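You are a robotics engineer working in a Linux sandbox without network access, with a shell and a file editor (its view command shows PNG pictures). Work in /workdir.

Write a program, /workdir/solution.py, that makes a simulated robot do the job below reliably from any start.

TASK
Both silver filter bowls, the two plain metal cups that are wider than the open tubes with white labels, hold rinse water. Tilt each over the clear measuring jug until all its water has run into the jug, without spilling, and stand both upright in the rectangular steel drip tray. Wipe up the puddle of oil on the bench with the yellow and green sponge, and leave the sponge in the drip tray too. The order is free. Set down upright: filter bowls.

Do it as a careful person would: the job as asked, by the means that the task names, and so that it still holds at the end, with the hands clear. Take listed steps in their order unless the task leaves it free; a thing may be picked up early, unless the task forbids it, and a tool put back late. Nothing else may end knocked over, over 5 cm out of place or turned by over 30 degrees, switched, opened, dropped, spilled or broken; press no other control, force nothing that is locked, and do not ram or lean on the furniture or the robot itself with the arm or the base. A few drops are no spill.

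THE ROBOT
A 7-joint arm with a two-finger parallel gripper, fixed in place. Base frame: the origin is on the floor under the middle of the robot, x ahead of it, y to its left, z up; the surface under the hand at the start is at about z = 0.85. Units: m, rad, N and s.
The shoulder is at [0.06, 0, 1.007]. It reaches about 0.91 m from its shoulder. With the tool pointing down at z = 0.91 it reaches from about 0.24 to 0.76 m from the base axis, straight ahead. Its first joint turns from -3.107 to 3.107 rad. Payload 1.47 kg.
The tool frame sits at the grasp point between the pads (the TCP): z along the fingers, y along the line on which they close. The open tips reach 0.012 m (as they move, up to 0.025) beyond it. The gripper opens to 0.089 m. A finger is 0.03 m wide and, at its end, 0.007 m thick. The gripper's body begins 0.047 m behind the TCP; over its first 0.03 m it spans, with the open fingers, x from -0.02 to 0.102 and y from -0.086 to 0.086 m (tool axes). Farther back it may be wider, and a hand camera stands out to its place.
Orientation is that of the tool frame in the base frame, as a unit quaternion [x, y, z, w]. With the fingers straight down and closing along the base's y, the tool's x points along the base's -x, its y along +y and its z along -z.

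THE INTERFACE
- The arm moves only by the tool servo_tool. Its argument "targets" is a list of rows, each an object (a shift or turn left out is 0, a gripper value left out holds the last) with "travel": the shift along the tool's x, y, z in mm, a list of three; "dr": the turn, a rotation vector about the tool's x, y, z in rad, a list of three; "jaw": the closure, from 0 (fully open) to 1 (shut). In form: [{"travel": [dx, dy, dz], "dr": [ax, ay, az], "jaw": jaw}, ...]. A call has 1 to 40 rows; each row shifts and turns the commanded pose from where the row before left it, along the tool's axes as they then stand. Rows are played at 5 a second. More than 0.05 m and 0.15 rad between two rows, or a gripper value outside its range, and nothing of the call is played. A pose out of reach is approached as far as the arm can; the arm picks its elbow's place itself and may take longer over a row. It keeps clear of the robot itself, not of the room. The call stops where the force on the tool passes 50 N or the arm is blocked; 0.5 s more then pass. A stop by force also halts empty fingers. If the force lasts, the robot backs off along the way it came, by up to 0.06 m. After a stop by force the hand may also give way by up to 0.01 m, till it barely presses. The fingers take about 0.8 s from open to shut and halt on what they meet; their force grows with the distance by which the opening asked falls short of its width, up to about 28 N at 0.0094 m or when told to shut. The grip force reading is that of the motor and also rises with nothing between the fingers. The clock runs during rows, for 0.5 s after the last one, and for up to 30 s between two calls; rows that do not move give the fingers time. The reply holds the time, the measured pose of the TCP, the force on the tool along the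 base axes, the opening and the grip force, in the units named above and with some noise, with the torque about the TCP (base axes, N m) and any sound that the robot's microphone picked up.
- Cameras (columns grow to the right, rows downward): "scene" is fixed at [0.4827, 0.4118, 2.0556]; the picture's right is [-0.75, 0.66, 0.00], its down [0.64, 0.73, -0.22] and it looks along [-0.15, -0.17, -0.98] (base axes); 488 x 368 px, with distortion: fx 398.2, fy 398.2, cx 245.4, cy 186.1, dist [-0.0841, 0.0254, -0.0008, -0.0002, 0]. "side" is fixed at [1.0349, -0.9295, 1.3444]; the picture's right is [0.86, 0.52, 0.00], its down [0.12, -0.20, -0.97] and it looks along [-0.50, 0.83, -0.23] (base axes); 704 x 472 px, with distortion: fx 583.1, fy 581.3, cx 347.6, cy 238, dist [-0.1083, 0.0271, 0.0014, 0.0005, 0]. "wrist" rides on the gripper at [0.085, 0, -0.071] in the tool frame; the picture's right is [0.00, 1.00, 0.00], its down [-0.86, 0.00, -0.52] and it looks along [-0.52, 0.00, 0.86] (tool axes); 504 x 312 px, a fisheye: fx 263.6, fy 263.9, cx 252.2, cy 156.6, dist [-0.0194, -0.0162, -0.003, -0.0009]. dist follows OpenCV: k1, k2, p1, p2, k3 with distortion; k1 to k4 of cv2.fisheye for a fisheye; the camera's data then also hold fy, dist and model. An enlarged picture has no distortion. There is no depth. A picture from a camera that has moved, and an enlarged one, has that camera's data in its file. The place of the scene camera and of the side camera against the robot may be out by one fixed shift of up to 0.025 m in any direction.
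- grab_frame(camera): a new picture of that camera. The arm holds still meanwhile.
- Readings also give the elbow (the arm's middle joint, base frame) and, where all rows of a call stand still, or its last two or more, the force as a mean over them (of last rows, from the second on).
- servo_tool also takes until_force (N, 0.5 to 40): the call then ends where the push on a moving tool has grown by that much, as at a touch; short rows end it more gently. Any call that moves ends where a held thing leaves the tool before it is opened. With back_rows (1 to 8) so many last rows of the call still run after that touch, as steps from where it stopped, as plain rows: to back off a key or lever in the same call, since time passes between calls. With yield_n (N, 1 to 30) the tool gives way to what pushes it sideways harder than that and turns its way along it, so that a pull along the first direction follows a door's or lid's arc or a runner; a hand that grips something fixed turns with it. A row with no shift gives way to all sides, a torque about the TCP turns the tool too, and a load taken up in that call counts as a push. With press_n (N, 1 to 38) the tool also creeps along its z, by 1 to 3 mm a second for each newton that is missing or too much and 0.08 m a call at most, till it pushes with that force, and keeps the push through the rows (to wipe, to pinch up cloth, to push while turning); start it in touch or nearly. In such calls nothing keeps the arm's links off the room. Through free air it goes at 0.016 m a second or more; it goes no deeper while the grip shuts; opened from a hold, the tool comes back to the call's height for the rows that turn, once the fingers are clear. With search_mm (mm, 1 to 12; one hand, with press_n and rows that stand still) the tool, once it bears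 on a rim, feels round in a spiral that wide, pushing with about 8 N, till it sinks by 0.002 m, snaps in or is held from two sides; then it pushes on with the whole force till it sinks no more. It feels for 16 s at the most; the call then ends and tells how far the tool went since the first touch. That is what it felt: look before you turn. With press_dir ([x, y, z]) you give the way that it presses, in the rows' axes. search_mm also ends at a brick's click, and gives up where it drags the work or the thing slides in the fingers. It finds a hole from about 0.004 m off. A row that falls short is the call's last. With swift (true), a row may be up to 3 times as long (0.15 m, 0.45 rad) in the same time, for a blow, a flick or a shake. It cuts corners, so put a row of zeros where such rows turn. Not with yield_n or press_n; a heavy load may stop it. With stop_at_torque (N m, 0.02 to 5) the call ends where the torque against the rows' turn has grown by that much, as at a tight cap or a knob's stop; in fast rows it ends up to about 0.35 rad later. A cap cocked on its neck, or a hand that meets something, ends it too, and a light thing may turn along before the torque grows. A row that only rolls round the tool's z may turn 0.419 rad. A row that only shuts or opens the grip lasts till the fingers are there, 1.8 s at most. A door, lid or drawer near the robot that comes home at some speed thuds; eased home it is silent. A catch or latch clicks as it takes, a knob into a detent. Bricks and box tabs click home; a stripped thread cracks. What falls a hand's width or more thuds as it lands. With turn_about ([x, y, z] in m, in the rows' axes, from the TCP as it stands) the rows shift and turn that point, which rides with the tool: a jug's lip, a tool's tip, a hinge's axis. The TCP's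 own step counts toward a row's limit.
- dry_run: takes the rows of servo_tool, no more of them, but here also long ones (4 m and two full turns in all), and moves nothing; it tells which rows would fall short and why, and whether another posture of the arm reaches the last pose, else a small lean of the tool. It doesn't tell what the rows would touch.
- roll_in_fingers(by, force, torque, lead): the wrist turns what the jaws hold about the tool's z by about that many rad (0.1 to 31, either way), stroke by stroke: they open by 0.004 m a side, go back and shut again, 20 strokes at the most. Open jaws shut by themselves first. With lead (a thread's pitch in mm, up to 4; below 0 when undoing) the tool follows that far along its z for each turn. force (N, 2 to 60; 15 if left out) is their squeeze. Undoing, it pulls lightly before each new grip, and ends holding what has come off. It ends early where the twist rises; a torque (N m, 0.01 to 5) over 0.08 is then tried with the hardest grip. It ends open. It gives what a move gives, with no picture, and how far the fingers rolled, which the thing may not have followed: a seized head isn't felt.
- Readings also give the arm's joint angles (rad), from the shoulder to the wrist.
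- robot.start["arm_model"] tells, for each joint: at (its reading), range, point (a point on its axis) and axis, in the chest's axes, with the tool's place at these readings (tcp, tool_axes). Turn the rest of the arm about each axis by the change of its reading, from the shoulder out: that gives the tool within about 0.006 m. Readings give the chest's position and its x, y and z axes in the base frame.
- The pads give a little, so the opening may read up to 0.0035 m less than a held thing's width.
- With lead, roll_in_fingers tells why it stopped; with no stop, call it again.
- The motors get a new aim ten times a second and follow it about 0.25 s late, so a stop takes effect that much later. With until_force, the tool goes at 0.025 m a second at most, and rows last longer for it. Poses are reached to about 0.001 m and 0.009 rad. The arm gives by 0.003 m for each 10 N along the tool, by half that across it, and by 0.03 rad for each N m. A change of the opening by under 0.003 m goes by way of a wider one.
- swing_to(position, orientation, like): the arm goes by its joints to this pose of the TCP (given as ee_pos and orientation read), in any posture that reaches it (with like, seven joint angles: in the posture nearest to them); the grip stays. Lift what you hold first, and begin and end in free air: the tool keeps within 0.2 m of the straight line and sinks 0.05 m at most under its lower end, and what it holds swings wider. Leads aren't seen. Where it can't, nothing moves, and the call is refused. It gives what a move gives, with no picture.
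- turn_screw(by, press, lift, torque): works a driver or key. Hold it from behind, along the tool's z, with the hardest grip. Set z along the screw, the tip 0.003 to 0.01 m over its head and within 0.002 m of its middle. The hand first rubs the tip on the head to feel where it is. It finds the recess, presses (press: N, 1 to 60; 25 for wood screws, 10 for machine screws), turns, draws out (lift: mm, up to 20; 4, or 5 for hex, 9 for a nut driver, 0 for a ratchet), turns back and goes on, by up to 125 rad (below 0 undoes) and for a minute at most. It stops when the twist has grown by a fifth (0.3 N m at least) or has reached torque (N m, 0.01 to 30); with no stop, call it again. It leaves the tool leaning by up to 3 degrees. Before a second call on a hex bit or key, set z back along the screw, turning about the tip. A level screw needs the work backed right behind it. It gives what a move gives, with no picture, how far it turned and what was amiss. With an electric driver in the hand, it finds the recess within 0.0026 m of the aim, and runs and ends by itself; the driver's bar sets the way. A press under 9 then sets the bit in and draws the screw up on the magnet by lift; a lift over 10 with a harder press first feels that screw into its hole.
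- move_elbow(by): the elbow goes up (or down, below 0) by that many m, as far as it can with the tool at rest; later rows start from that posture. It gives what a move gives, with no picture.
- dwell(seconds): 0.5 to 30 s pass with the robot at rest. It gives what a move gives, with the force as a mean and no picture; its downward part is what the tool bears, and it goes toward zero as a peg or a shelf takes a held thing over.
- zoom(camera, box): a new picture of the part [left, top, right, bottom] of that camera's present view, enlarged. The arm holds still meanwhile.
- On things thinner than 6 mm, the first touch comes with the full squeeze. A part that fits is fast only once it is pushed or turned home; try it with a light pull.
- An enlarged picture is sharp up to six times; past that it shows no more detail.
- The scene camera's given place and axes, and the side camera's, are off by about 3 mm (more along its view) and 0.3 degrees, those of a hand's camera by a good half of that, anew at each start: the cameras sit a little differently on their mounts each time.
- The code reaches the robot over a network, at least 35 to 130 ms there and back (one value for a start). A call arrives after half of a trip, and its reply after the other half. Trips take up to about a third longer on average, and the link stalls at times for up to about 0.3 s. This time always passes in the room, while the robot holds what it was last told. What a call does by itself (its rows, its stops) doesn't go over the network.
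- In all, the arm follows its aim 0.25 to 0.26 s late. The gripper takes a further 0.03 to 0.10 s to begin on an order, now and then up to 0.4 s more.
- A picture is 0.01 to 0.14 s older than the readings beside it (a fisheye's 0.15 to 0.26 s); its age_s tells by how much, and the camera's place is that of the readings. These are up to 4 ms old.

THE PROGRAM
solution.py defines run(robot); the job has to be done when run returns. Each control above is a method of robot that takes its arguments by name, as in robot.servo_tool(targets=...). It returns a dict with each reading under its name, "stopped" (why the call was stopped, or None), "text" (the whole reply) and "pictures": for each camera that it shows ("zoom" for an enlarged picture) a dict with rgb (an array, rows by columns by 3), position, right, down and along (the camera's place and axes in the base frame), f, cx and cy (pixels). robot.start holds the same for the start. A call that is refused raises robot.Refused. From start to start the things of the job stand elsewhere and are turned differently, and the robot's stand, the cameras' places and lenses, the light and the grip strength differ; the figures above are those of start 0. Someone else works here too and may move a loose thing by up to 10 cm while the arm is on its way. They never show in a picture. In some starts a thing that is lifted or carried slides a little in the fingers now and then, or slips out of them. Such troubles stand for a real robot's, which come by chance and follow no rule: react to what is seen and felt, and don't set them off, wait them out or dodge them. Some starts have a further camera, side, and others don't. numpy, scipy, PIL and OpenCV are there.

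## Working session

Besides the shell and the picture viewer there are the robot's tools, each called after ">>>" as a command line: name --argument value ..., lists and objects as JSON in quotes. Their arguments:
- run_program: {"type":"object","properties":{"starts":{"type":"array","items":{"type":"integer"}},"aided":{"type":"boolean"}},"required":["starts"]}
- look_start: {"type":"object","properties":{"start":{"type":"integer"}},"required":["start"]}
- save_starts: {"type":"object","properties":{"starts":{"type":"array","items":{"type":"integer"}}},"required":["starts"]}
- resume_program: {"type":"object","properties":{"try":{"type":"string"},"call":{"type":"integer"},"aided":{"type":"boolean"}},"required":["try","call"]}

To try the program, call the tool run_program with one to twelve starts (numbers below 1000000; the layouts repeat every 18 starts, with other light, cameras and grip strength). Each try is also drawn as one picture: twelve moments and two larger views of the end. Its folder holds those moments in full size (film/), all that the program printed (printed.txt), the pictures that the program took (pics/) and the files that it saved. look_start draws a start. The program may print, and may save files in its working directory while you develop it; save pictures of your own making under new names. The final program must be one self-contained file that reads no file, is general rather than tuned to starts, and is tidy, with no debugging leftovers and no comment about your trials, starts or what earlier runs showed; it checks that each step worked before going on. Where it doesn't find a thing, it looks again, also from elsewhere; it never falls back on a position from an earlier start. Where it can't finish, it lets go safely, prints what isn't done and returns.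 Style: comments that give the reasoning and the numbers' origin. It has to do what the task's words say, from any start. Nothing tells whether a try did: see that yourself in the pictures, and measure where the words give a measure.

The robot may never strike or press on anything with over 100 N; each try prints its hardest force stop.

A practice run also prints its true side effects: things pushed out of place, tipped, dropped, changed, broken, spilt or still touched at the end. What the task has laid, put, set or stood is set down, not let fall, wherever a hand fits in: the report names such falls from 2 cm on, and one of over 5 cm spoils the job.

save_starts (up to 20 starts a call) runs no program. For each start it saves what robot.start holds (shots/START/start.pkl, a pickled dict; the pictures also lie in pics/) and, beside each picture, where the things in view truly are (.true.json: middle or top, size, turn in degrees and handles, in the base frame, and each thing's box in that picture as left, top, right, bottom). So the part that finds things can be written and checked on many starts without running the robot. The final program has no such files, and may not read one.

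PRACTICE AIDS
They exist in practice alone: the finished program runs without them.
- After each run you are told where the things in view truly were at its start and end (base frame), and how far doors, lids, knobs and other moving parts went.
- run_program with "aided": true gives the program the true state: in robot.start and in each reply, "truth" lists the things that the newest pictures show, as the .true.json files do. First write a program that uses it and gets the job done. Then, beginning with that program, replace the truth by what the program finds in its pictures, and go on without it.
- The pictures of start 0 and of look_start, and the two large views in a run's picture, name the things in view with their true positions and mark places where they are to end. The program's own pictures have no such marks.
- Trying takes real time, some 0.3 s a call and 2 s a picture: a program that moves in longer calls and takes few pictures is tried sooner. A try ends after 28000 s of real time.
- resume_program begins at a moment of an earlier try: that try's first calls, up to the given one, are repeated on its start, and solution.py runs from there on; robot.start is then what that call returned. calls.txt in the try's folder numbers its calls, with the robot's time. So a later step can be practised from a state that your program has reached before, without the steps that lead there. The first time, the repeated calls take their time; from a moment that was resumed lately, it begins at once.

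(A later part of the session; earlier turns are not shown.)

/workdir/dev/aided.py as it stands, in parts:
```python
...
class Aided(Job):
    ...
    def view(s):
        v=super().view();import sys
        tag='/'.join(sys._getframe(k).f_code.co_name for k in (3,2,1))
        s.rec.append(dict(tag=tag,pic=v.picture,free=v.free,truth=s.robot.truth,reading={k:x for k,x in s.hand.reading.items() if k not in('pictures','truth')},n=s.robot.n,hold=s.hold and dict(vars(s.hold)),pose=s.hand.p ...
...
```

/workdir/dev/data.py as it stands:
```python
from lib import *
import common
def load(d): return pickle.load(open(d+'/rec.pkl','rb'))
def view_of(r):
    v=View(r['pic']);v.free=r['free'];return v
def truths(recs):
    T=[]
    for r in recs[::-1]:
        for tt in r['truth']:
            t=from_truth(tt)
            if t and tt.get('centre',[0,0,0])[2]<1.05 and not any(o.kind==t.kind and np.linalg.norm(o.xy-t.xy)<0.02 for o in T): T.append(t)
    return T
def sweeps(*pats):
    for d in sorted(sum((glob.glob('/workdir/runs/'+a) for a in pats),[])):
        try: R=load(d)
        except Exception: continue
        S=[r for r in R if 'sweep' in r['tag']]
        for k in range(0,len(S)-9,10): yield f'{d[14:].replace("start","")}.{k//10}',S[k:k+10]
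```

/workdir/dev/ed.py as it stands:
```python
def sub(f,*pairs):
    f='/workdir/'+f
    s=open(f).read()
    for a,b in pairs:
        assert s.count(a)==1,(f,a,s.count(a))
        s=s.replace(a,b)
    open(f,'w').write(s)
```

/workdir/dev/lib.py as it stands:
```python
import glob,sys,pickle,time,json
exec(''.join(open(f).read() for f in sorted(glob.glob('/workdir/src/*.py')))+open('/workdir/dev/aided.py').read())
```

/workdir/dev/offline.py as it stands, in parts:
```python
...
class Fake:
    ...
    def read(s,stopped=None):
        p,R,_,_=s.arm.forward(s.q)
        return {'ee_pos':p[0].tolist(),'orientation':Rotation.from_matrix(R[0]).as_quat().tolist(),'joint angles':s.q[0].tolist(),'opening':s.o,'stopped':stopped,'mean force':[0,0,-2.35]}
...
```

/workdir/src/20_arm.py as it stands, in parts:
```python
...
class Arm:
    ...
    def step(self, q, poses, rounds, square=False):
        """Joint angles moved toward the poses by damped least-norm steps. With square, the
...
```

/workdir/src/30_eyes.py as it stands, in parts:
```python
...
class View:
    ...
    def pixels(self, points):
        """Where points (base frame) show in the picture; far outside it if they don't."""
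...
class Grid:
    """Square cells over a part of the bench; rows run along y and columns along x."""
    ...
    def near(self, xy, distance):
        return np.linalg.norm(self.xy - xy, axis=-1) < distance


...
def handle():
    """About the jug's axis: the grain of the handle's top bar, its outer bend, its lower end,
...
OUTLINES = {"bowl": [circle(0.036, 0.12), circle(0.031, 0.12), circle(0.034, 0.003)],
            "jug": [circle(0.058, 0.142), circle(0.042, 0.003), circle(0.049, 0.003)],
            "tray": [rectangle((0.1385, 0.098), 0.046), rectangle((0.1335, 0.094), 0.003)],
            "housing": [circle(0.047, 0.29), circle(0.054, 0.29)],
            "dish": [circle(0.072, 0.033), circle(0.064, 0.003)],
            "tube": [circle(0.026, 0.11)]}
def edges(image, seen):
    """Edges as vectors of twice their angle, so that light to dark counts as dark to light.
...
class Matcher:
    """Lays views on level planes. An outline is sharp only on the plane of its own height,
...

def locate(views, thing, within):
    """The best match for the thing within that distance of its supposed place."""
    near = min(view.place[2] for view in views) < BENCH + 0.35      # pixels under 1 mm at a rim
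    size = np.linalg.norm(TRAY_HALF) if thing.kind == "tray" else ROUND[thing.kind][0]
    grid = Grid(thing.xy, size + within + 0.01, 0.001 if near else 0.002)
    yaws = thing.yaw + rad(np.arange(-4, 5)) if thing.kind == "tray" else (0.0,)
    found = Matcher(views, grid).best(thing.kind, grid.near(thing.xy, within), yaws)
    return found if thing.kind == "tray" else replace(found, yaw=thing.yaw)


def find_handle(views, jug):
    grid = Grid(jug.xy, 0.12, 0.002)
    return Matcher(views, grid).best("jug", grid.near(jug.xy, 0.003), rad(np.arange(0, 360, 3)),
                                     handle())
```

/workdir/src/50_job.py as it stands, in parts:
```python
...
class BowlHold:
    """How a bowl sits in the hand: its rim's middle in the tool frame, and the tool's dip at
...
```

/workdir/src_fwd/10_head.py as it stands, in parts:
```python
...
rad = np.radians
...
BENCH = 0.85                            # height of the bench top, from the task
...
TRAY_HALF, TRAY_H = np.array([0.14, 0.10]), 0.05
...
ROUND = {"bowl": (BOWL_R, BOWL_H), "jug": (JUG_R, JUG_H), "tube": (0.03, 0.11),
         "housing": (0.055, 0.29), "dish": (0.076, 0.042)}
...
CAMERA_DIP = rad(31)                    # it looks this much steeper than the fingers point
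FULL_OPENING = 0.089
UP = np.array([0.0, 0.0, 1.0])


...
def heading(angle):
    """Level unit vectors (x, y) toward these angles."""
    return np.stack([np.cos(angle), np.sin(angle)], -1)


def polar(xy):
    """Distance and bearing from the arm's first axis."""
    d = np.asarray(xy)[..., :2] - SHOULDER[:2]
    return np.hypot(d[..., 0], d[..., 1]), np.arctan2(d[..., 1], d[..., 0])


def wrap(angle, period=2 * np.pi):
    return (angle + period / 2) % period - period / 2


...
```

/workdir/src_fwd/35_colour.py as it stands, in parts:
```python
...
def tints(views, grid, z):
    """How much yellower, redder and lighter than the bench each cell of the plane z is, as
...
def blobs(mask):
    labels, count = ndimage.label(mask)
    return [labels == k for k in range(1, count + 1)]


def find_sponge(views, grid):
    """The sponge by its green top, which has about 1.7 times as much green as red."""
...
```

View /workdir/dev/m.png

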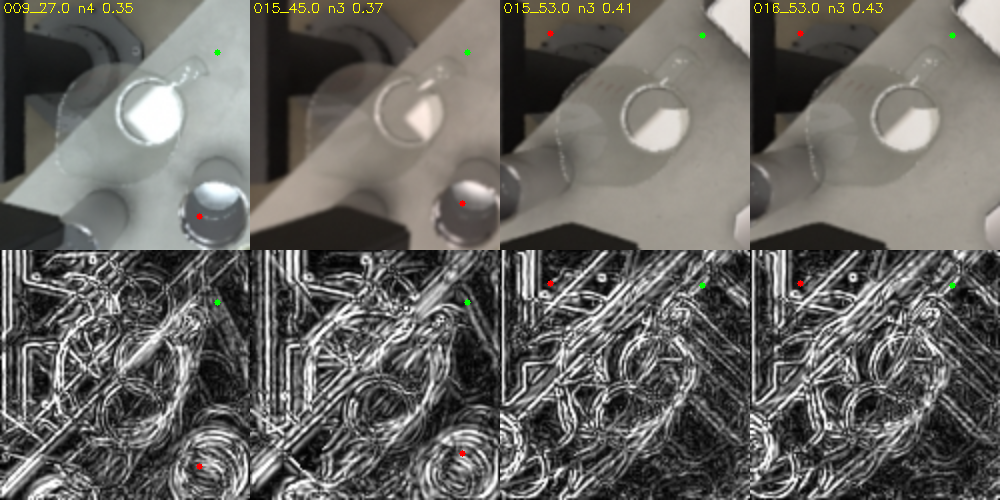

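```bash
cd /workdir/dev; python - <<'E'
from ed import sub
s=open('../src/30_eyes.py').read()
a=s.index('def locate(')
s=s[:a]+'''def locate(views, thing, within):
    """The best match for the thing within that distance of its supposed place."""
    size = np.linalg.norm(TRAY_HALF) if thing.kind == "tray" else ROUND[thing.kind][0]
    grid = Grid(thing.xy, size + within + 0.01, 0.002)
    yaws = thing.yaw + rad(np.arange(-4, 5)) if thing.kind == "tray" else (0.0,)
    found = Matcher(views, grid).best(thing.kind, grid.near(thing.xy, within), yaws)
    return found if thing.kind == "tray" else replace(found, yaw=thing.yaw)


def find_handle(views, jug):
    """The heading of the jug's handle."""
    grid = Grid(jug.xy, 0.12, 0.002)
    yaws = rad(np.arange(0, 360, 3))
    return Matcher(views, grid).best("jug", grid.near(jug.xy, 0.003), yaws, handle()).yaw


def find_outlined(views):
    """The tray and the round things. The most distinct kinds are sought first, and each thing
    claims its place; so a bowl isn't taken for a tube, nor a tube's rim for a bowl's step."""
    coarse, fine = (Matcher(views, Grid(*WORK_AREA, cell)) for cell in (0.004, 0.002))
    tray = coarse.best("tray", polar(coarse.grid.xy)[0] < 0.95, rad(np.arange(0, 180, 4)))
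    tray = locate(views, tray, 0.012)
    things = [tray] if tray.score > 0.5 else []
    grid, free = fine.grid, polar(fine.grid.xy)[0] > 0.15
    # How many there are, and a score between those of true and of chance matches.
    for kind, count, least in (("housing", 1, 0.5), ("dish", 1, 0.45), ("bowl", 2, 0.45),
                               ("jug", 1, 0.33), ("tube", 3, 0.45)):
        for _ in range(count):
            thing = fine.best(kind, free)
            if thing.score > least:
                things.append(thing)
                free &= ~grid.near(thing.xy, ROUND[kind][0] + 0.025)
    return things


# ---------------------------------------------------------------- a bowl from close by

# Radius and depth of the rings seen from above: the rim's edges, the collar's step, the bottom.
BOWL_RINGS = np.array([(0.036, 0), (0.034, 0), (0.0344, 0.0107), (0.0321, 0.0122), (0.0322, 0.115)])


def fit_bowl(view, rim, up, side, spans):
    """Seeks a bowl near the one with this rim's middle and axis (up), from coarse to fine.
    spans: the ranges of its shift ahead, to the side and up, and of its lean ahead.
    Returns the rim's middle, the lean and a score."""
    frame = np.array([np.cross(up, side), side, up])
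    around = heading(np.linspace(0, 2 * np.pi, 40, endpoint=False))
    ahead, aside = np.moveaxis(BOWL_RINGS[:, :1, None] * around, -1, 0)
    depth = BOWL_RINGS[:, 1:]
    steps = np.array([0.003, 0.003, 0.003, rad(5)]) * (np.ptp(spans, axis=1) > 0)
    axes = [np.arange(low, high + 1e-6, step or 1) for (low, high), step in zip(spans, steps)]
    for shrink in (4, 2, 1):
        small = cv2.resize(view.rgb, None, fx=1 / shrink, fy=1 / shrink, interpolation=cv2.INTER_AREA)
        field = edges(small, np.ones(small.shape[:2], bool))
        tries = np.array(list(product(*axes)))
        x, y, z, lean = tries.T[..., None, None]
        local = np.stack([x + ahead * np.cos(lean) - depth * np.sin(lean), y + aside,
                          z - ahead * np.sin(lean) - depth * np.cos(lean)], -1)
        uv = (view.pixels(rim + local @ frame) + 0.5) / shrink - 0.5
        along = (np.roll(uv, 1, 2) - np.roll(uv, -1, 2)) @ [1, 1j]
        found = ndimage.map_coordinates(field, [uv[..., 1], uv[..., 0]], order=1)
        scores = -(found * np.exp(-2j * np.angle(along))).real.mean((1, 2))
        best, steps = tries[scores.argmax()], steps / 2.2
        axes = [np.unique(value + step * np.arange(-3, 4)) for value, step in zip(best, steps)]
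    return rim + best[:3] @ frame, best[3], scores.max()
'''
open('../src/30_eyes.py','w').write(s)
sub('src/10_head.py',("FULL_OPENING = 0.089\n","FULL_OPENING = 0.089\nWORK_AREA = (0.48, 0.17), 0.56          # middle and half side of a square round the arm's reach\n"))
E
cat > t17.py <<'E'
from data import *
st={}
for name,S in sweeps(*sys.argv[1:]):
    t0=time.time();V=[view_of(r) for r in S];T=truths(S);F=find_outlined(V);sp=find_sponge(V,Grid(*WORK_AREA,0.003));F+=[sp] if sp else [];msg=''
    for t in T:
        f=min([f for f in F if f.kind==t.kind],key=lambda f:np.linalg.norm(f.xy-t.xy),default=None)
        if f is None or np.linalg.norm(f.xy-t.xy)>0.02: msg+=f' MISS {t.kind}{t.xy.round(2)}';continue
        st.setdefault(t.kind,[]).append((f.score,1000*np.linalg.norm(f.xy-t.xy),abs(np.degrees(wrap(f.yaw-t.yaw,np.pi))) if f.yaw is not None else 0))
    for f in F:
        if not any(t.kind==f.kind and np.linalg.norm(f.xy-t.xy)<0.02 for t in T) and not (f.kind=='tube' and f.xy[0]>0.75 and abs(f.xy[1])<0.13): msg+=f' FALSE {f.kind}{f.xy.round(2)} {f.score:.2f}'
    if msg or len(F)!=10: print(name,len(F),msg)
for k,v in st.items(): print(k,len(v),np.percentile(v,[0,50,100],axis=0).T.round(2).tolist())
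print(time.time()-t0)
E
cat > t18.py <<'E'
from data import *
st={}
for d in sorted(glob.glob('/workdir/runs/01[56]_*')):
    R=load(d)
    for i,r in enumerate(R):
        tag=r['tag'].split('/')
        if not r['hold'] or 'rim' not in r['hold'] or r['reading']['opening']<0.06: continue
        if tag[1]!='check_bowl': continue
        h=BowlHold(r['hold']['rim'],r['hold']['dip']);p=np.array(r['reading']['ee_pos']);A=Rotation.from_quat(r['reading']['orientation']).as_matrix();v=view_of(r);t0=time.time()
        rim,lean,sc=fit_bowl(v,p+A@h.rim,A@h.up,A[:,1],[(-0.012,0.012),(-0.003,0.003),(-0.048,0.015),rad([-25,25])])
        up=np.cos(lean)*(A@h.up)+np.sin(lean)*np.cross(A@h.up,A[:,1]);c=rim-0.06*up
        t=min([t for t in r['truth'] if t['name']=='filter bowl'],key=lambda t:np.linalg.norm(t['centre']-p))
        e=A.T@(c-t['centre'])*1000;et=np.degrees(np.arccos(up[2]))-t['tilt']
        st.setdefault('a',[]).append((sc,*np.abs(e),abs(et)))
        if np.abs(e).max()>6 or abs(et)>4 or sc<0.6: print(d[-11:],i,tag[0],e.round(),round(np.degrees(lean)),round(et),round(sc,2))
print(np.percentile(st['a'],[0,50,90,100],axis=0).T.round(2),time.time()-t0)
E
export OMP_NUM_THREADS=1; python t17.py '010_*' '016_*' '015_start4[579]' '015_start5[01]' > o1.txt 2>&1 & python t18.py > o2.txt 2>&1; wait; cat o1.txt o2.txt
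```

```text
010_36.0 10  FALSE tube[-0.01  0.29] 0.56
010_37.0 10  FALSE tube[-0.01  0.29] 0.68
010_39.0 10  FALSE tube[-0.01  0.28] 0.59
010_40.0 10  FALSE tube[-0.01  0.28] 0.51
010_41.0 10  FALSE tube[ 0.35 -0.11] 0.53
010_42.0 10  FALSE tube[-0.01  0.29] 0.60
010_43.0 10  FALSE tube[-0.01  0.28] 0.66
015_45.0 10  FALSE tube[ 0.41 -0.13] 0.57
015_45.1 9  MISS tray[ 0.74 -0.15] FALSE tube[-0.02  0.27] 0.54
015_47.1 8  MISS bowl[0.26 0.2 ]
015_47.3 10  FALSE tube[-0.02  0.27] 0.56
015_49.1 9 
015_49.2 10  FALSE tube[-0.01  0.27] 0.57
015_49.3 10  FALSE tube[-0.01  0.27] 0.62
015_49.4 10  FALSE tube[-0.01  0.27] 0.58
015_50.1 10  FALSE tube[-0.01  0.27] 0.55
015_51.1 9 
016_52.0 10  MISS tube[0.88 0.12] FALSE tube[-0.01  0.27] 0.61
016_52.1 10  MISS tube[0.88 0.12] FALSE tube[-0.01  0.27] 0.57
016_53.1 10  MISS tray[ 0.67 -0.1 ] FALSE tray[0.15 0.73] 0.57
016_54.1 10  MISS tray[ 0.58 -0.07] FALSE tray[0.15 0.73] 0.53
016_55.1 9  MISS tray[ 0.72 -0.18]
016_56.0 10  FALSE tube[-0.02  0.27] 0.58
016_56.1 10  FALSE tube[0.2  0.08] 0.51
bowl 73 [[0.48, 0.65, 0.81], [1.0, 3.0, 8.06], [0.0, 0.0, 0.0]]
jug 37 [[0.45, 0.61, 0.78], [0.7, 2.57, 7.92], [0.0, 0.0, 0.0]]
tray 33 [[0.7, 0.89, 1.09], [1.0, 3.0, 7.07], [0.0, 0.0, 1.0]]
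sponge 34 [[0.89, 0.93, 0.97], [0.12, 2.84, 7.36], [0.0, 0.49, 2.19]]
housing 37 [[0.8, 0.89, 1.05], [1.0, 2.24, 4.24], [0.0, 0.0, 0.0]]
tube 41 [[0.56, 0.92, 1.23], [1.0, 3.0, 5.0], [0.0, 0.0, 0.0]]
dish 37 [[0.63, 0.68, 0.76], [0.0, 5.39, 9.22], [0.0, 0.0, 0.0]]
8.1902916431427
015_start47 37 take_bowl [-4. -2. -2.] 7 7 0.84
015_start53 31 pour [-38.   3. -50.] 28 81 0.5
015_start53 35 stand_bowl [-15.   1. -18.] 5 -25 0.8
[[5.000e-01 1.150e+00 1.300e+00 1.540e+00]
 [4.000e-02 1.410e+00 2.890e+00 3.768e+01]
 [1.000e-02 9.300e-01 1.880e+00 3.090e+00]
 [2.000e-02 1.880e+00 3.710e+00 4.979e+01]
 [0.000e+00 5.600e-01 1.650e+00 8.051e+01]] 0.5057897567749023
```

```bash
cd /workdir/dev; cat > t19.py <<'E'
from data import *
ims=[]
for name,S in list(sweeps('016_start5[345]'))[1::2]+list(sweeps('015_start45'))[1:2]:
    V=[view_of(r) for r in S];t=[t for t in truths(S) if t.kind=='tray'][0];o=name
    for cell in (0.004,0.003):
      for on,outl in (('both',OUTLINES['tray']),('rim',OUTLINES['tray'][:1])):
        M=Matcher(V,Grid(*WORK_AREA,cell));Y=rad(np.arange(0,180,3));a=M.best('tray',M.grid.near(t.xy,0.012),Y,outl);b=M.best('tray',~M.grid.near(t.xy,0.012),Y,outl);o+=f' | {cell} {on} {a.score:.2f} {b.score:.2f}{b.xy.round(2)}'
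    print(o,'fine',round(locate(V,t,0.01).score,2))
    g=Grid(*WORK_AREA,0.004);y,r,l,seen=tints(V,g,BENCH);bare=(np.abs(y)<0.1)&(np.abs(r)<0.05)&(l>-0.45)&seen
    bare=ndimage.binary_opening(bare,iterations=3);big=max(blobs(bare),key=np.sum);hull=np.zeros(bare.shape,np.uint8);cv2.fillConvexPoly(hull,cv2.convexHull(np.argwhere(big)[:,::-1].astype(np.int32)),1)
    ims.append(np.dstack([hull*120,bare*120+big*100,np.clip(200+100*l,0,255)*seen]).astype(np.uint8))
cv2.imwrite('m.png',np.hstack(ims))
E
OMP_NUM_THREADS=1 python t19.py
```

```text
016_53.1 | 0.004 both 0.87 0.96[0.15 0.73] | 0.004 rim 0.95 1.13[0.61 0.67] | 0.003 both 0.81 0.89[0.16 0.73] | 0.003 rim 0.91 1.01[0.61 0.67] fine 0.83
016_54.1 | 0.004 both 1.00 0.95[0.15 0.73] | 0.004 rim 0.97 1.24[0.61 0.68] | 0.003 both 0.89 0.84[0.15 0.73] | 0.003 rim 0.93 1.09[0.61 0.68] fine 0.85
016_55.1 | 0.004 both 0.82 0.87[0.15 0.73] | 0.004 rim 0.92 1.30[0.61 0.68] | 0.003 both 0.82 0.76[0.16 0.73] | 0.003 rim 0.97 1.15[0.61 0.68] fine 0.75
015_45.1 | 0.004 both 0.73 0.76[-0.08  0.39] | 0.004 rim 0.81 0.94[0.71 0.64] | 0.003 both 0.70 0.72[-0.08  0.39] | 0.003 rim 0.84 0.87[0.71 0.64] fine 0.64
```

View /workdir/dev/m.png

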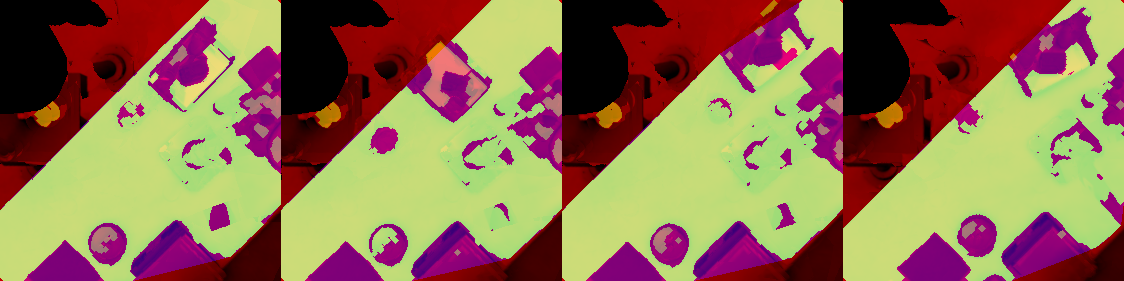

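```bash
cd /workdir && wc -l src/*.py dev/*.py && cat src/10_head.py src/20_arm.py
```

```text
    90 src/10_head.py
   198 src/20_arm.py
   242 src/30_eyes.py
    51 src/35_colour.py
   127 src/40_hand.py
   447 src/50_job.py
    80 dev/aided.py
    29 dev/collect.py
     6 dev/collect2.py
     4 dev/colpos.py
    30 dev/common.py
    18 dev/data.py
    15 dev/dbg.py
     7 dev/ed.py
    11 dev/ikcmp.py
    10 dev/lg.py
     2 dev/lib.py
     9 dev/mast.py
    19 dev/meas.py
    84 dev/mlib.py
    12 dev/mont.py
    19 dev/moved.py
   104 dev/offline.py
    11 dev/probe.py
    12 dev/recm.py
    14 dev/sheet.py
     9 dev/sheet2.py
    22 dev/sheet3.py
    27 dev/t1.py
    41 dev/t10.py
    20 dev/t11.py
    11 dev/t12.py
    15 dev/t13.py
    23 dev/t14.py
    12 dev/t15.py
    27 dev/t16.py
    13 dev/t17.py
    16 dev/t18.py
    12 dev/t19.py
    15 dev/t2.py
    20 dev/t3.py
     9 dev/t4.py
     9 dev/t5.py
    26 dev/t6.py
    17 dev/t7.py
     6 dev/t8.py
    15 dev/t9.py
    33 dev/why.py
  2049 total
"""Empty both filter bowls into the jug, stand them in the drip tray, wipe up the oil and
leave the sponge in the tray.

The overhead camera tells roughly where things are. Each is then measured with the hand's
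camera, once more just before it is used, since it may have been moved meanwhile. Every motion
is chosen among many candidates, which are first played on a model of the arm and the bench.

Units are m, rad, N and s, in the base frame. A pose is (x, y, z, yaw, dip): the fingers point
toward the heading yaw and dip below the level, they close along a level line, and the hand's
camera is on their upper or forward side.
"""
from dataclasses import dataclass, replace
from functools import partial
from itertools import product

import cv2
import numpy as np
from scipy import ndimage, optimize
from scipy.spatial.transform import Rotation

rad = np.radians

# Sizes of the things, measured on enlarged pictures of them.
BENCH = 0.85                            # height of the bench top, from the task
BOWL_R, BOWL_H = 0.037, 0.12            # the collar at the rim; the body is 2 mm slimmer
JUG_R, JUG_H = 0.06, 0.145              # at the mouth
HANDLE_OUT, HANDLE_H = 0.112, 0.135     # how far the jug's handle stands from its axis, its top
TRAY_HALF, TRAY_H = np.array([0.14, 0.10]), 0.05
TRAY_FLOOR = BENCH + 0.004
SPONGE_HALF, SPONGE_H = np.array([0.045, 0.03]), 0.032

# Radius and height of the upright round things. The last three are only kept clear of.
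ROUND = {"bowl": (BOWL_R, BOWL_H), "jug": (JUG_R, JUG_H), "tube": (0.03, 0.11),
         "housing": (0.055, 0.29), "dish": (0.076, 0.042)}
PLATE_R, PLATE_H = 0.114, 0.012         # the plate under the housing

# The robot: from the task's figures, and its stand as the cameras show it.
SHOULDER = np.array([0.06, 0.0, 1.007])
MAST = np.array([-0.08, 0.17])
CAMERA_ON_TOOL = np.array([0.085, 0.0, -0.071])
CAMERA_DIP = rad(31)                    # it looks this much steeper than the fingers point
FULL_OPENING = 0.089
WORK_AREA = (0.48, 0.17), 0.56          # middle and half side of a square round the arm's reach
UP = np.array([0.0, 0.0, 1.0])


class Trouble(Exception):
    """A step did not go as planned; the message tells what was seen or felt."""


@dataclass
class Thing:
    kind: str
    xy: np.ndarray
    yaw: float | None = None            # long side of tray or sponge, handle of the jug
    score: float = 1.0                  # how well the pictures bear it out


def heading(angle):
    """Level unit vectors (x, y) toward these angles."""
    return np.stack([np.cos(angle), np.sin(angle)], -1)


def polar(xy):
    """Distance and bearing from the arm's first axis."""
    d = np.asarray(xy)[..., :2] - SHOULDER[:2]
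    return np.hypot(d[..., 0], d[..., 1]), np.arctan2(d[..., 1], d[..., 0])


def wrap(angle, period=2 * np.pi):
    return (angle + period / 2) % period - period / 2


def to_local(xy, centre, yaw):
    """Coordinates along and across a thing that lies at centre, turned by yaw."""
    d = np.asarray(xy) - centre
    return np.stack([d @ heading(yaw), d @ heading(yaw + np.pi / 2)], -1)


def from_local(uv, centre, yaw):
    uv = np.asarray(uv)
    return centre + uv[..., :1] * heading(yaw) + uv[..., 1:] * heading(yaw + np.pi / 2)


def box_gap(xy, centre, yaw, half):
    """Distance from a rectangle's outline, below zero inside it."""
    d = np.abs(to_local(xy, centre, yaw)) - half
    return np.linalg.norm(np.maximum(d, 0), axis=-1) + np.minimum(d.max(-1), 0)


# ---------------------------------------------------------------- the arm's model

ARC_LEGS = 6


def tool_axes(pose):
    """Rotation matrices of poses; the columns are the tool's x, y and z."""
    pose = np.asarray(pose)
    c, s = np.cos(pose[..., 3]), np.sin(pose[..., 3])
    cd, sd, cr, sr = (f(pose[..., k, None]) for k in (4, 5) for f in (np.cos, np.sin))
    ahead, right = np.stack([c, s, 0 * c], -1), np.stack([s, -c, 0 * c], -1)
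    up, right = cr * UP + sr * right, cr * right - sr * UP
    return np.stack([sd * ahead + cd * up, right, cd * ahead - sd * up], -1)


def pose_with(point_on_tool, place, yaw, dip, roll=0.0):
    """The pose that brings a point that rides on the tool to this place."""
    return np.r_[place - tool_axes([0, 0, 0, yaw, dip, roll]) @ point_on_tool, yaw, dip, roll]


def shifted(pose, up=0.0, back=0.0):
    """The pose raised, and drawn back against its heading."""
    return pose + np.r_[-back * heading(pose[3]), up, 0, 0, 0]


def arc(a, b):
    """Poses from a to b that go round the robot's base rather than past it."""
    (ra, ta), (rb, tb) = polar(a), polar(b)
    share = np.linspace(0, 1, ARC_LEGS + 1)[1:, None]
    poses = a + share * (b - a)
    radius, bearing = ra + share * (rb - ra), ta + share[:, 0] * (tb - ta)
    poses[:, :2] = SHOULDER[:2] + radius * heading(bearing)
    return list(poses)


def hand_spheres(opening):
    """The gripper as spheres (x, y, z, radius) in the tool frame; the first 12 are the pads."""
    half = opening / 2
    tip = 0.012 + 0.3 * min(FULL_OPENING - opening, 0.04)   # the tips advance as they close
    pads = [(x, side * (half + 0.006), tip - z, 0.007)
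            for x in (-0.008, 0.008) for side in (-1, 1) for z in (0.007, 0.022, 0.038)]
    links = [(0, side * y, tip - z, 0.012) for side in (-1, 1)
             for y, z in ((half + 0.009, 0.05), (0.045 + half / 2, 0.063),
                          (0.054 + half / 2, 0.079))]
    body = [(0, y, -0.071, 0.025) for y in (-0.028, 0, 0.028)]
    body += [(0, y, z, 0.036) for y in (-0.016, 0.016) for z in (-0.10, -0.135)]
    body += [(0, 0, -0.172, 0.055), (0, 0, -0.215, 0.045), (0, 0, -0.255, 0.05)]
    cameras = [(0.088, 0, -0.074, 0.021), (0.06, 0, -0.105, 0.012), (-0.044, 0, -0.102, 0.028)]
    return np.array(pads + links + body + cameras)


def solids(things):
    """Things as upright solids: (level distance from the outline as a function, top)."""
    def post(xy, radius, height):
        return lambda at: np.linalg.norm(at - xy, axis=-1) - radius, BENCH + height

    out = []
    for t in things:
        if t.kind == "tray":
            out.append((lambda at, t=t: np.abs(box_gap(at, t.xy, t.yaw, TRAY_HALF)) - 0.003,
                        BENCH + TRAY_H))
        elif t.kind == "sponge":
            out.append((lambda at, t=t: box_gap(at, t.xy, t.yaw, SPONGE_HALF), BENCH + SPONGE_H))
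        else:
            out.append(post(t.xy, *ROUND[t.kind]))
        if t.kind == "housing":
            out.append(post(t.xy, PLATE_R, PLATE_H))
        if t.kind == "jug" and t.yaw is not None:
            half = np.array([(HANDLE_OUT - JUG_R) / 2, 0.012])
            middle = t.xy + (JUG_R + half[0]) * heading(t.yaw)
            out.append((lambda at, t=t, m=middle, h=half: box_gap(at, m, t.yaw, h),
                        BENCH + HANDLE_H))
    return out


def solid_gaps(centres, radii, obstacles):
    """For each set of spheres, its least distance from each solid."""
    gaps = []
    for outline, top in obstacles:
        side, above = outline(centres[..., :2]), centres[..., 2] - top
        gap = np.hypot(np.maximum(side, 0), np.maximum(above, 0))
        gaps.append((gap + np.minimum(np.maximum(side, above), 0) - radii).min(-1))
    return gaps


class Arm:
    """Kinematics from arm_model. The controller moves the joints as little as it can for each
    step of the tool, so least-norm steps foretell where the elbow and the wrist will be."""

    def __init__(self, start):
        model, chest = start["arm_model"], np.array(start["chest position"])
        self.at, self.limits = np.array(model["at"]), np.array(model["range"])
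        # With the third joint much beyond this, a move and its reverse end in different postures.
        self.limits[2] = -1.4, 1.4
        self.points = np.array(model["point"]) + chest
        self.axes = np.array(model["axis"]) / np.linalg.norm(model["axis"], axis=1)[:, None]
        self.cross = np.cross(self.axes[:, None], -np.eye(3))   # matrices of "axis x ..."
        self.tcp = np.array(model["tcp"]) + chest
        self.tool = Rotation.from_quat(start["orientation"]).as_matrix()
        self.stretch = np.linalg.norm(self.points[[3, 4]] - self.points[[1, 3]], axis=1).sum()

    def forward(self, q):
        """TCP, tool axes, and a point and the axis of each joint, for rows of joint angles."""
        turn, shift = np.tile(np.eye(3), (len(q), 1, 1)), np.zeros((len(q), 3))
        points, axes = [], []
        for j, k in enumerate(self.cross):
            points.append(turn @ self.points[j] + shift)
            axes.append(turn @ self.axes[j])
            angle = (q[:, j] - self.at[j])[:, None, None]
            turn = turn @ (np.eye(3) + np.sin(angle) * k + (1 - np.cos(angle)) * (k @ k))
            shift = points[-1] - turn @ self.points[j]
        return turn @ self.tcp + shift, turn @ self.tool, np.stack(points, 1), np.stack(axes, 1)

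    def step(self, q, poses, rounds, square=False):
        """Joint angles moved toward the poses by damped least-norm steps. With square, the
        arm's spare freedom draws the third joint to 0, and so the elbow to its highest."""
        goal = tool_axes(poses)
        for _ in range(rounds):
            tcp, tool, points, axes = self.forward(q)
            turn = Rotation.from_matrix(goal @ tool.transpose(0, 2, 1)).as_rotvec()
            error = np.concatenate([poses[:, :3] - tcp, turn], 1)[..., None]
            jac_t = np.concatenate([np.cross(axes, tcp[:, None] - points), axes], 2)
            gram = jac_t.transpose(0, 2, 1) @ jac_t + 2e-5 * np.eye(6)
            dq = (jac_t @ np.linalg.solve(gram, error))[..., 0]
            if square:
                spare = np.eye(7)[2] - (jac_t @ np.linalg.solve(gram, jac_t[:, 2, :, None]))[..., 0]
                dq -= spare * q[:, 2:3] / (spare[:, 2:3] + 0.02)
            q = q + dq / np.maximum(1, np.abs(dq).max(1, keepdims=True) / 0.3)
        return q

    def squared(self, q, pose):
        """The square posture for the pose that the arm has with these joint angles."""
        seed = np.r_[polar(self.forward(q[None])[2][0, 4])[1], q[1], 0, q[3:]]
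        return self.step(seed[None], pose[None], 20, square=True)[0]

    def gaps(self, links, spheres, obstacles):
        """Least distances of the hand and the arm from each obstacle and from the robot."""
        tcp, tool, points, axes = links
        hand = tcp[:, None] + spheres[:, :3] @ tool.transpose(0, 2, 1)
        wrist, elbow = points[:, 4], points[:, 3]
        near = np.stack([wrist - 0.05 * axes[:, 5], wrist + 0.04 * axes[:, 5],
                         wrist - 0.06 * axes[:, 4] - 0.045 * axes[:, 5],
                         wrist - 0.12 * axes[:, 4]], 1)
        far = np.stack([wrist - d * axes[:, 4] for d in (0.19, 0.26, 0.33)] + [elbow], 1)
        centres = np.concatenate([hand, near, far], 1)
        radii = np.r_[spheres[:, 3], [0.052] * 4, 0.058, 0.062, 0.065, 0.075]
        gaps = solid_gaps(centres, radii, obstacles)
        gaps.append((centres[:, -8:, 2] - radii[-8:]).min(1) - BENCH - 0.06)  # over flat clutter
        # The elbow strays by some 6 cm from its foretold place, so the mast seems nearer.
        gaps.append(0.4 * ((np.linalg.norm(centres[..., :2] - MAST, axis=-1) - radii).min(1) - 0.03))
        head = np.r_[MAST, 1.6]
        gaps.append((np.linalg.norm(centres - head, axis=-1) - radii).min(1) - 0.15)
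        # The hand and the wrist against the base and the upper arm, taken as two capsules.
        centres, radii = centres[:, :-4] - SHOULDER, radii[:-4]
        for link in (np.tile(-0.3 * UP, (len(tcp), 1)), elbow - SHOULDER):
            share = np.einsum("nsk,nk->ns", centres, link) / (link ** 2).sum(1)[:, None]
            nearest = np.clip(share, 0, 1)[..., None] * link[:, None]
            gaps.append((np.linalg.norm(centres - nearest, axis=-1) - radii).min(1) - 0.07)
        return np.stack(gaps, 1)

    def rate(self, q_now, paths, square_legs, spheres, obstacles):
        """Plays paths (lists of poses, all from the present one) and gives each one's cost;
        infinite where it is out of reach, meets a joint's limit or would touch something.
        On so many first legs the posture is kept square."""
        paths = np.array(paths)
        q = np.tile(self.squared(q_now, paths[0, 0]) if square_legs else q_now, (len(paths), 1))
        first = self.gaps(self.forward(q[:1]), spheres, obstacles)[0]
        least = np.minimum(0.003, first - 0.002)    # a path may lead out of a tight place
        gaps = np.full((len(paths), len(first)), 1.0)
        spare_angle, spare_reach = np.ones(len(paths)), np.ones(len(paths))
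        travel, live = np.zeros(len(paths)), np.arange(len(paths))
        for leg in range(paths.shape[1] - 1):
            change = np.abs(paths[live, leg + 1] - paths[live, leg])
            count = int(np.ceil((change / np.repeat([0.03, 0.15], 3)).max()))
            for share in np.linspace(0, 1, count + 1)[1:]:
                poses = (1 - share) * paths[live, leg] + share * paths[live, leg + 1]
                moved = self.step(q[live], poses, 3, square=leg < square_legs)
                links = self.forward(moved)
                jump = np.abs(moved - q[live]).max(1)
                q[live] = moved
                travel[live] += jump
                gaps[live] = np.minimum(gaps[live], self.gaps(links, spheres, obstacles))
                spare = np.minimum(moved - self.limits[:, 0], self.limits[:, 1] - moved).min(1)
                spare_angle[live] = np.minimum(spare_angle[live], spare)
                spare = self.stretch - np.linalg.norm(links[2][:, 4] - SHOULDER, axis=1)
                spare_reach[live] = np.minimum(spare_reach[live], spare)
                good = np.linalg.norm(links[0] - poses[:, :3], axis=1) < 0.002
                good &= (gaps[live] > least).all(1) & (jump < 0.6)
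                live = live[good & (spare_angle[live] > 0.08) & (spare_reach[live] > 0.003)]
                if not len(live):
                    return np.full(len(paths), np.inf)
        # Room beyond 4 cm, 0.4 rad to a limit or 3 cm to full stretch gains nothing more.
        cost = (4 * (np.maximum(0, 1 - gaps / 0.04) ** 2).sum(1) + 0.1 * travel
                + np.maximum(0, 1 - spare_angle / 0.4) ** 2
                + np.maximum(0, 1 - spare_reach / 0.03) ** 2)
        return np.where(np.isin(np.arange(len(paths)), live), cost, np.inf)
```

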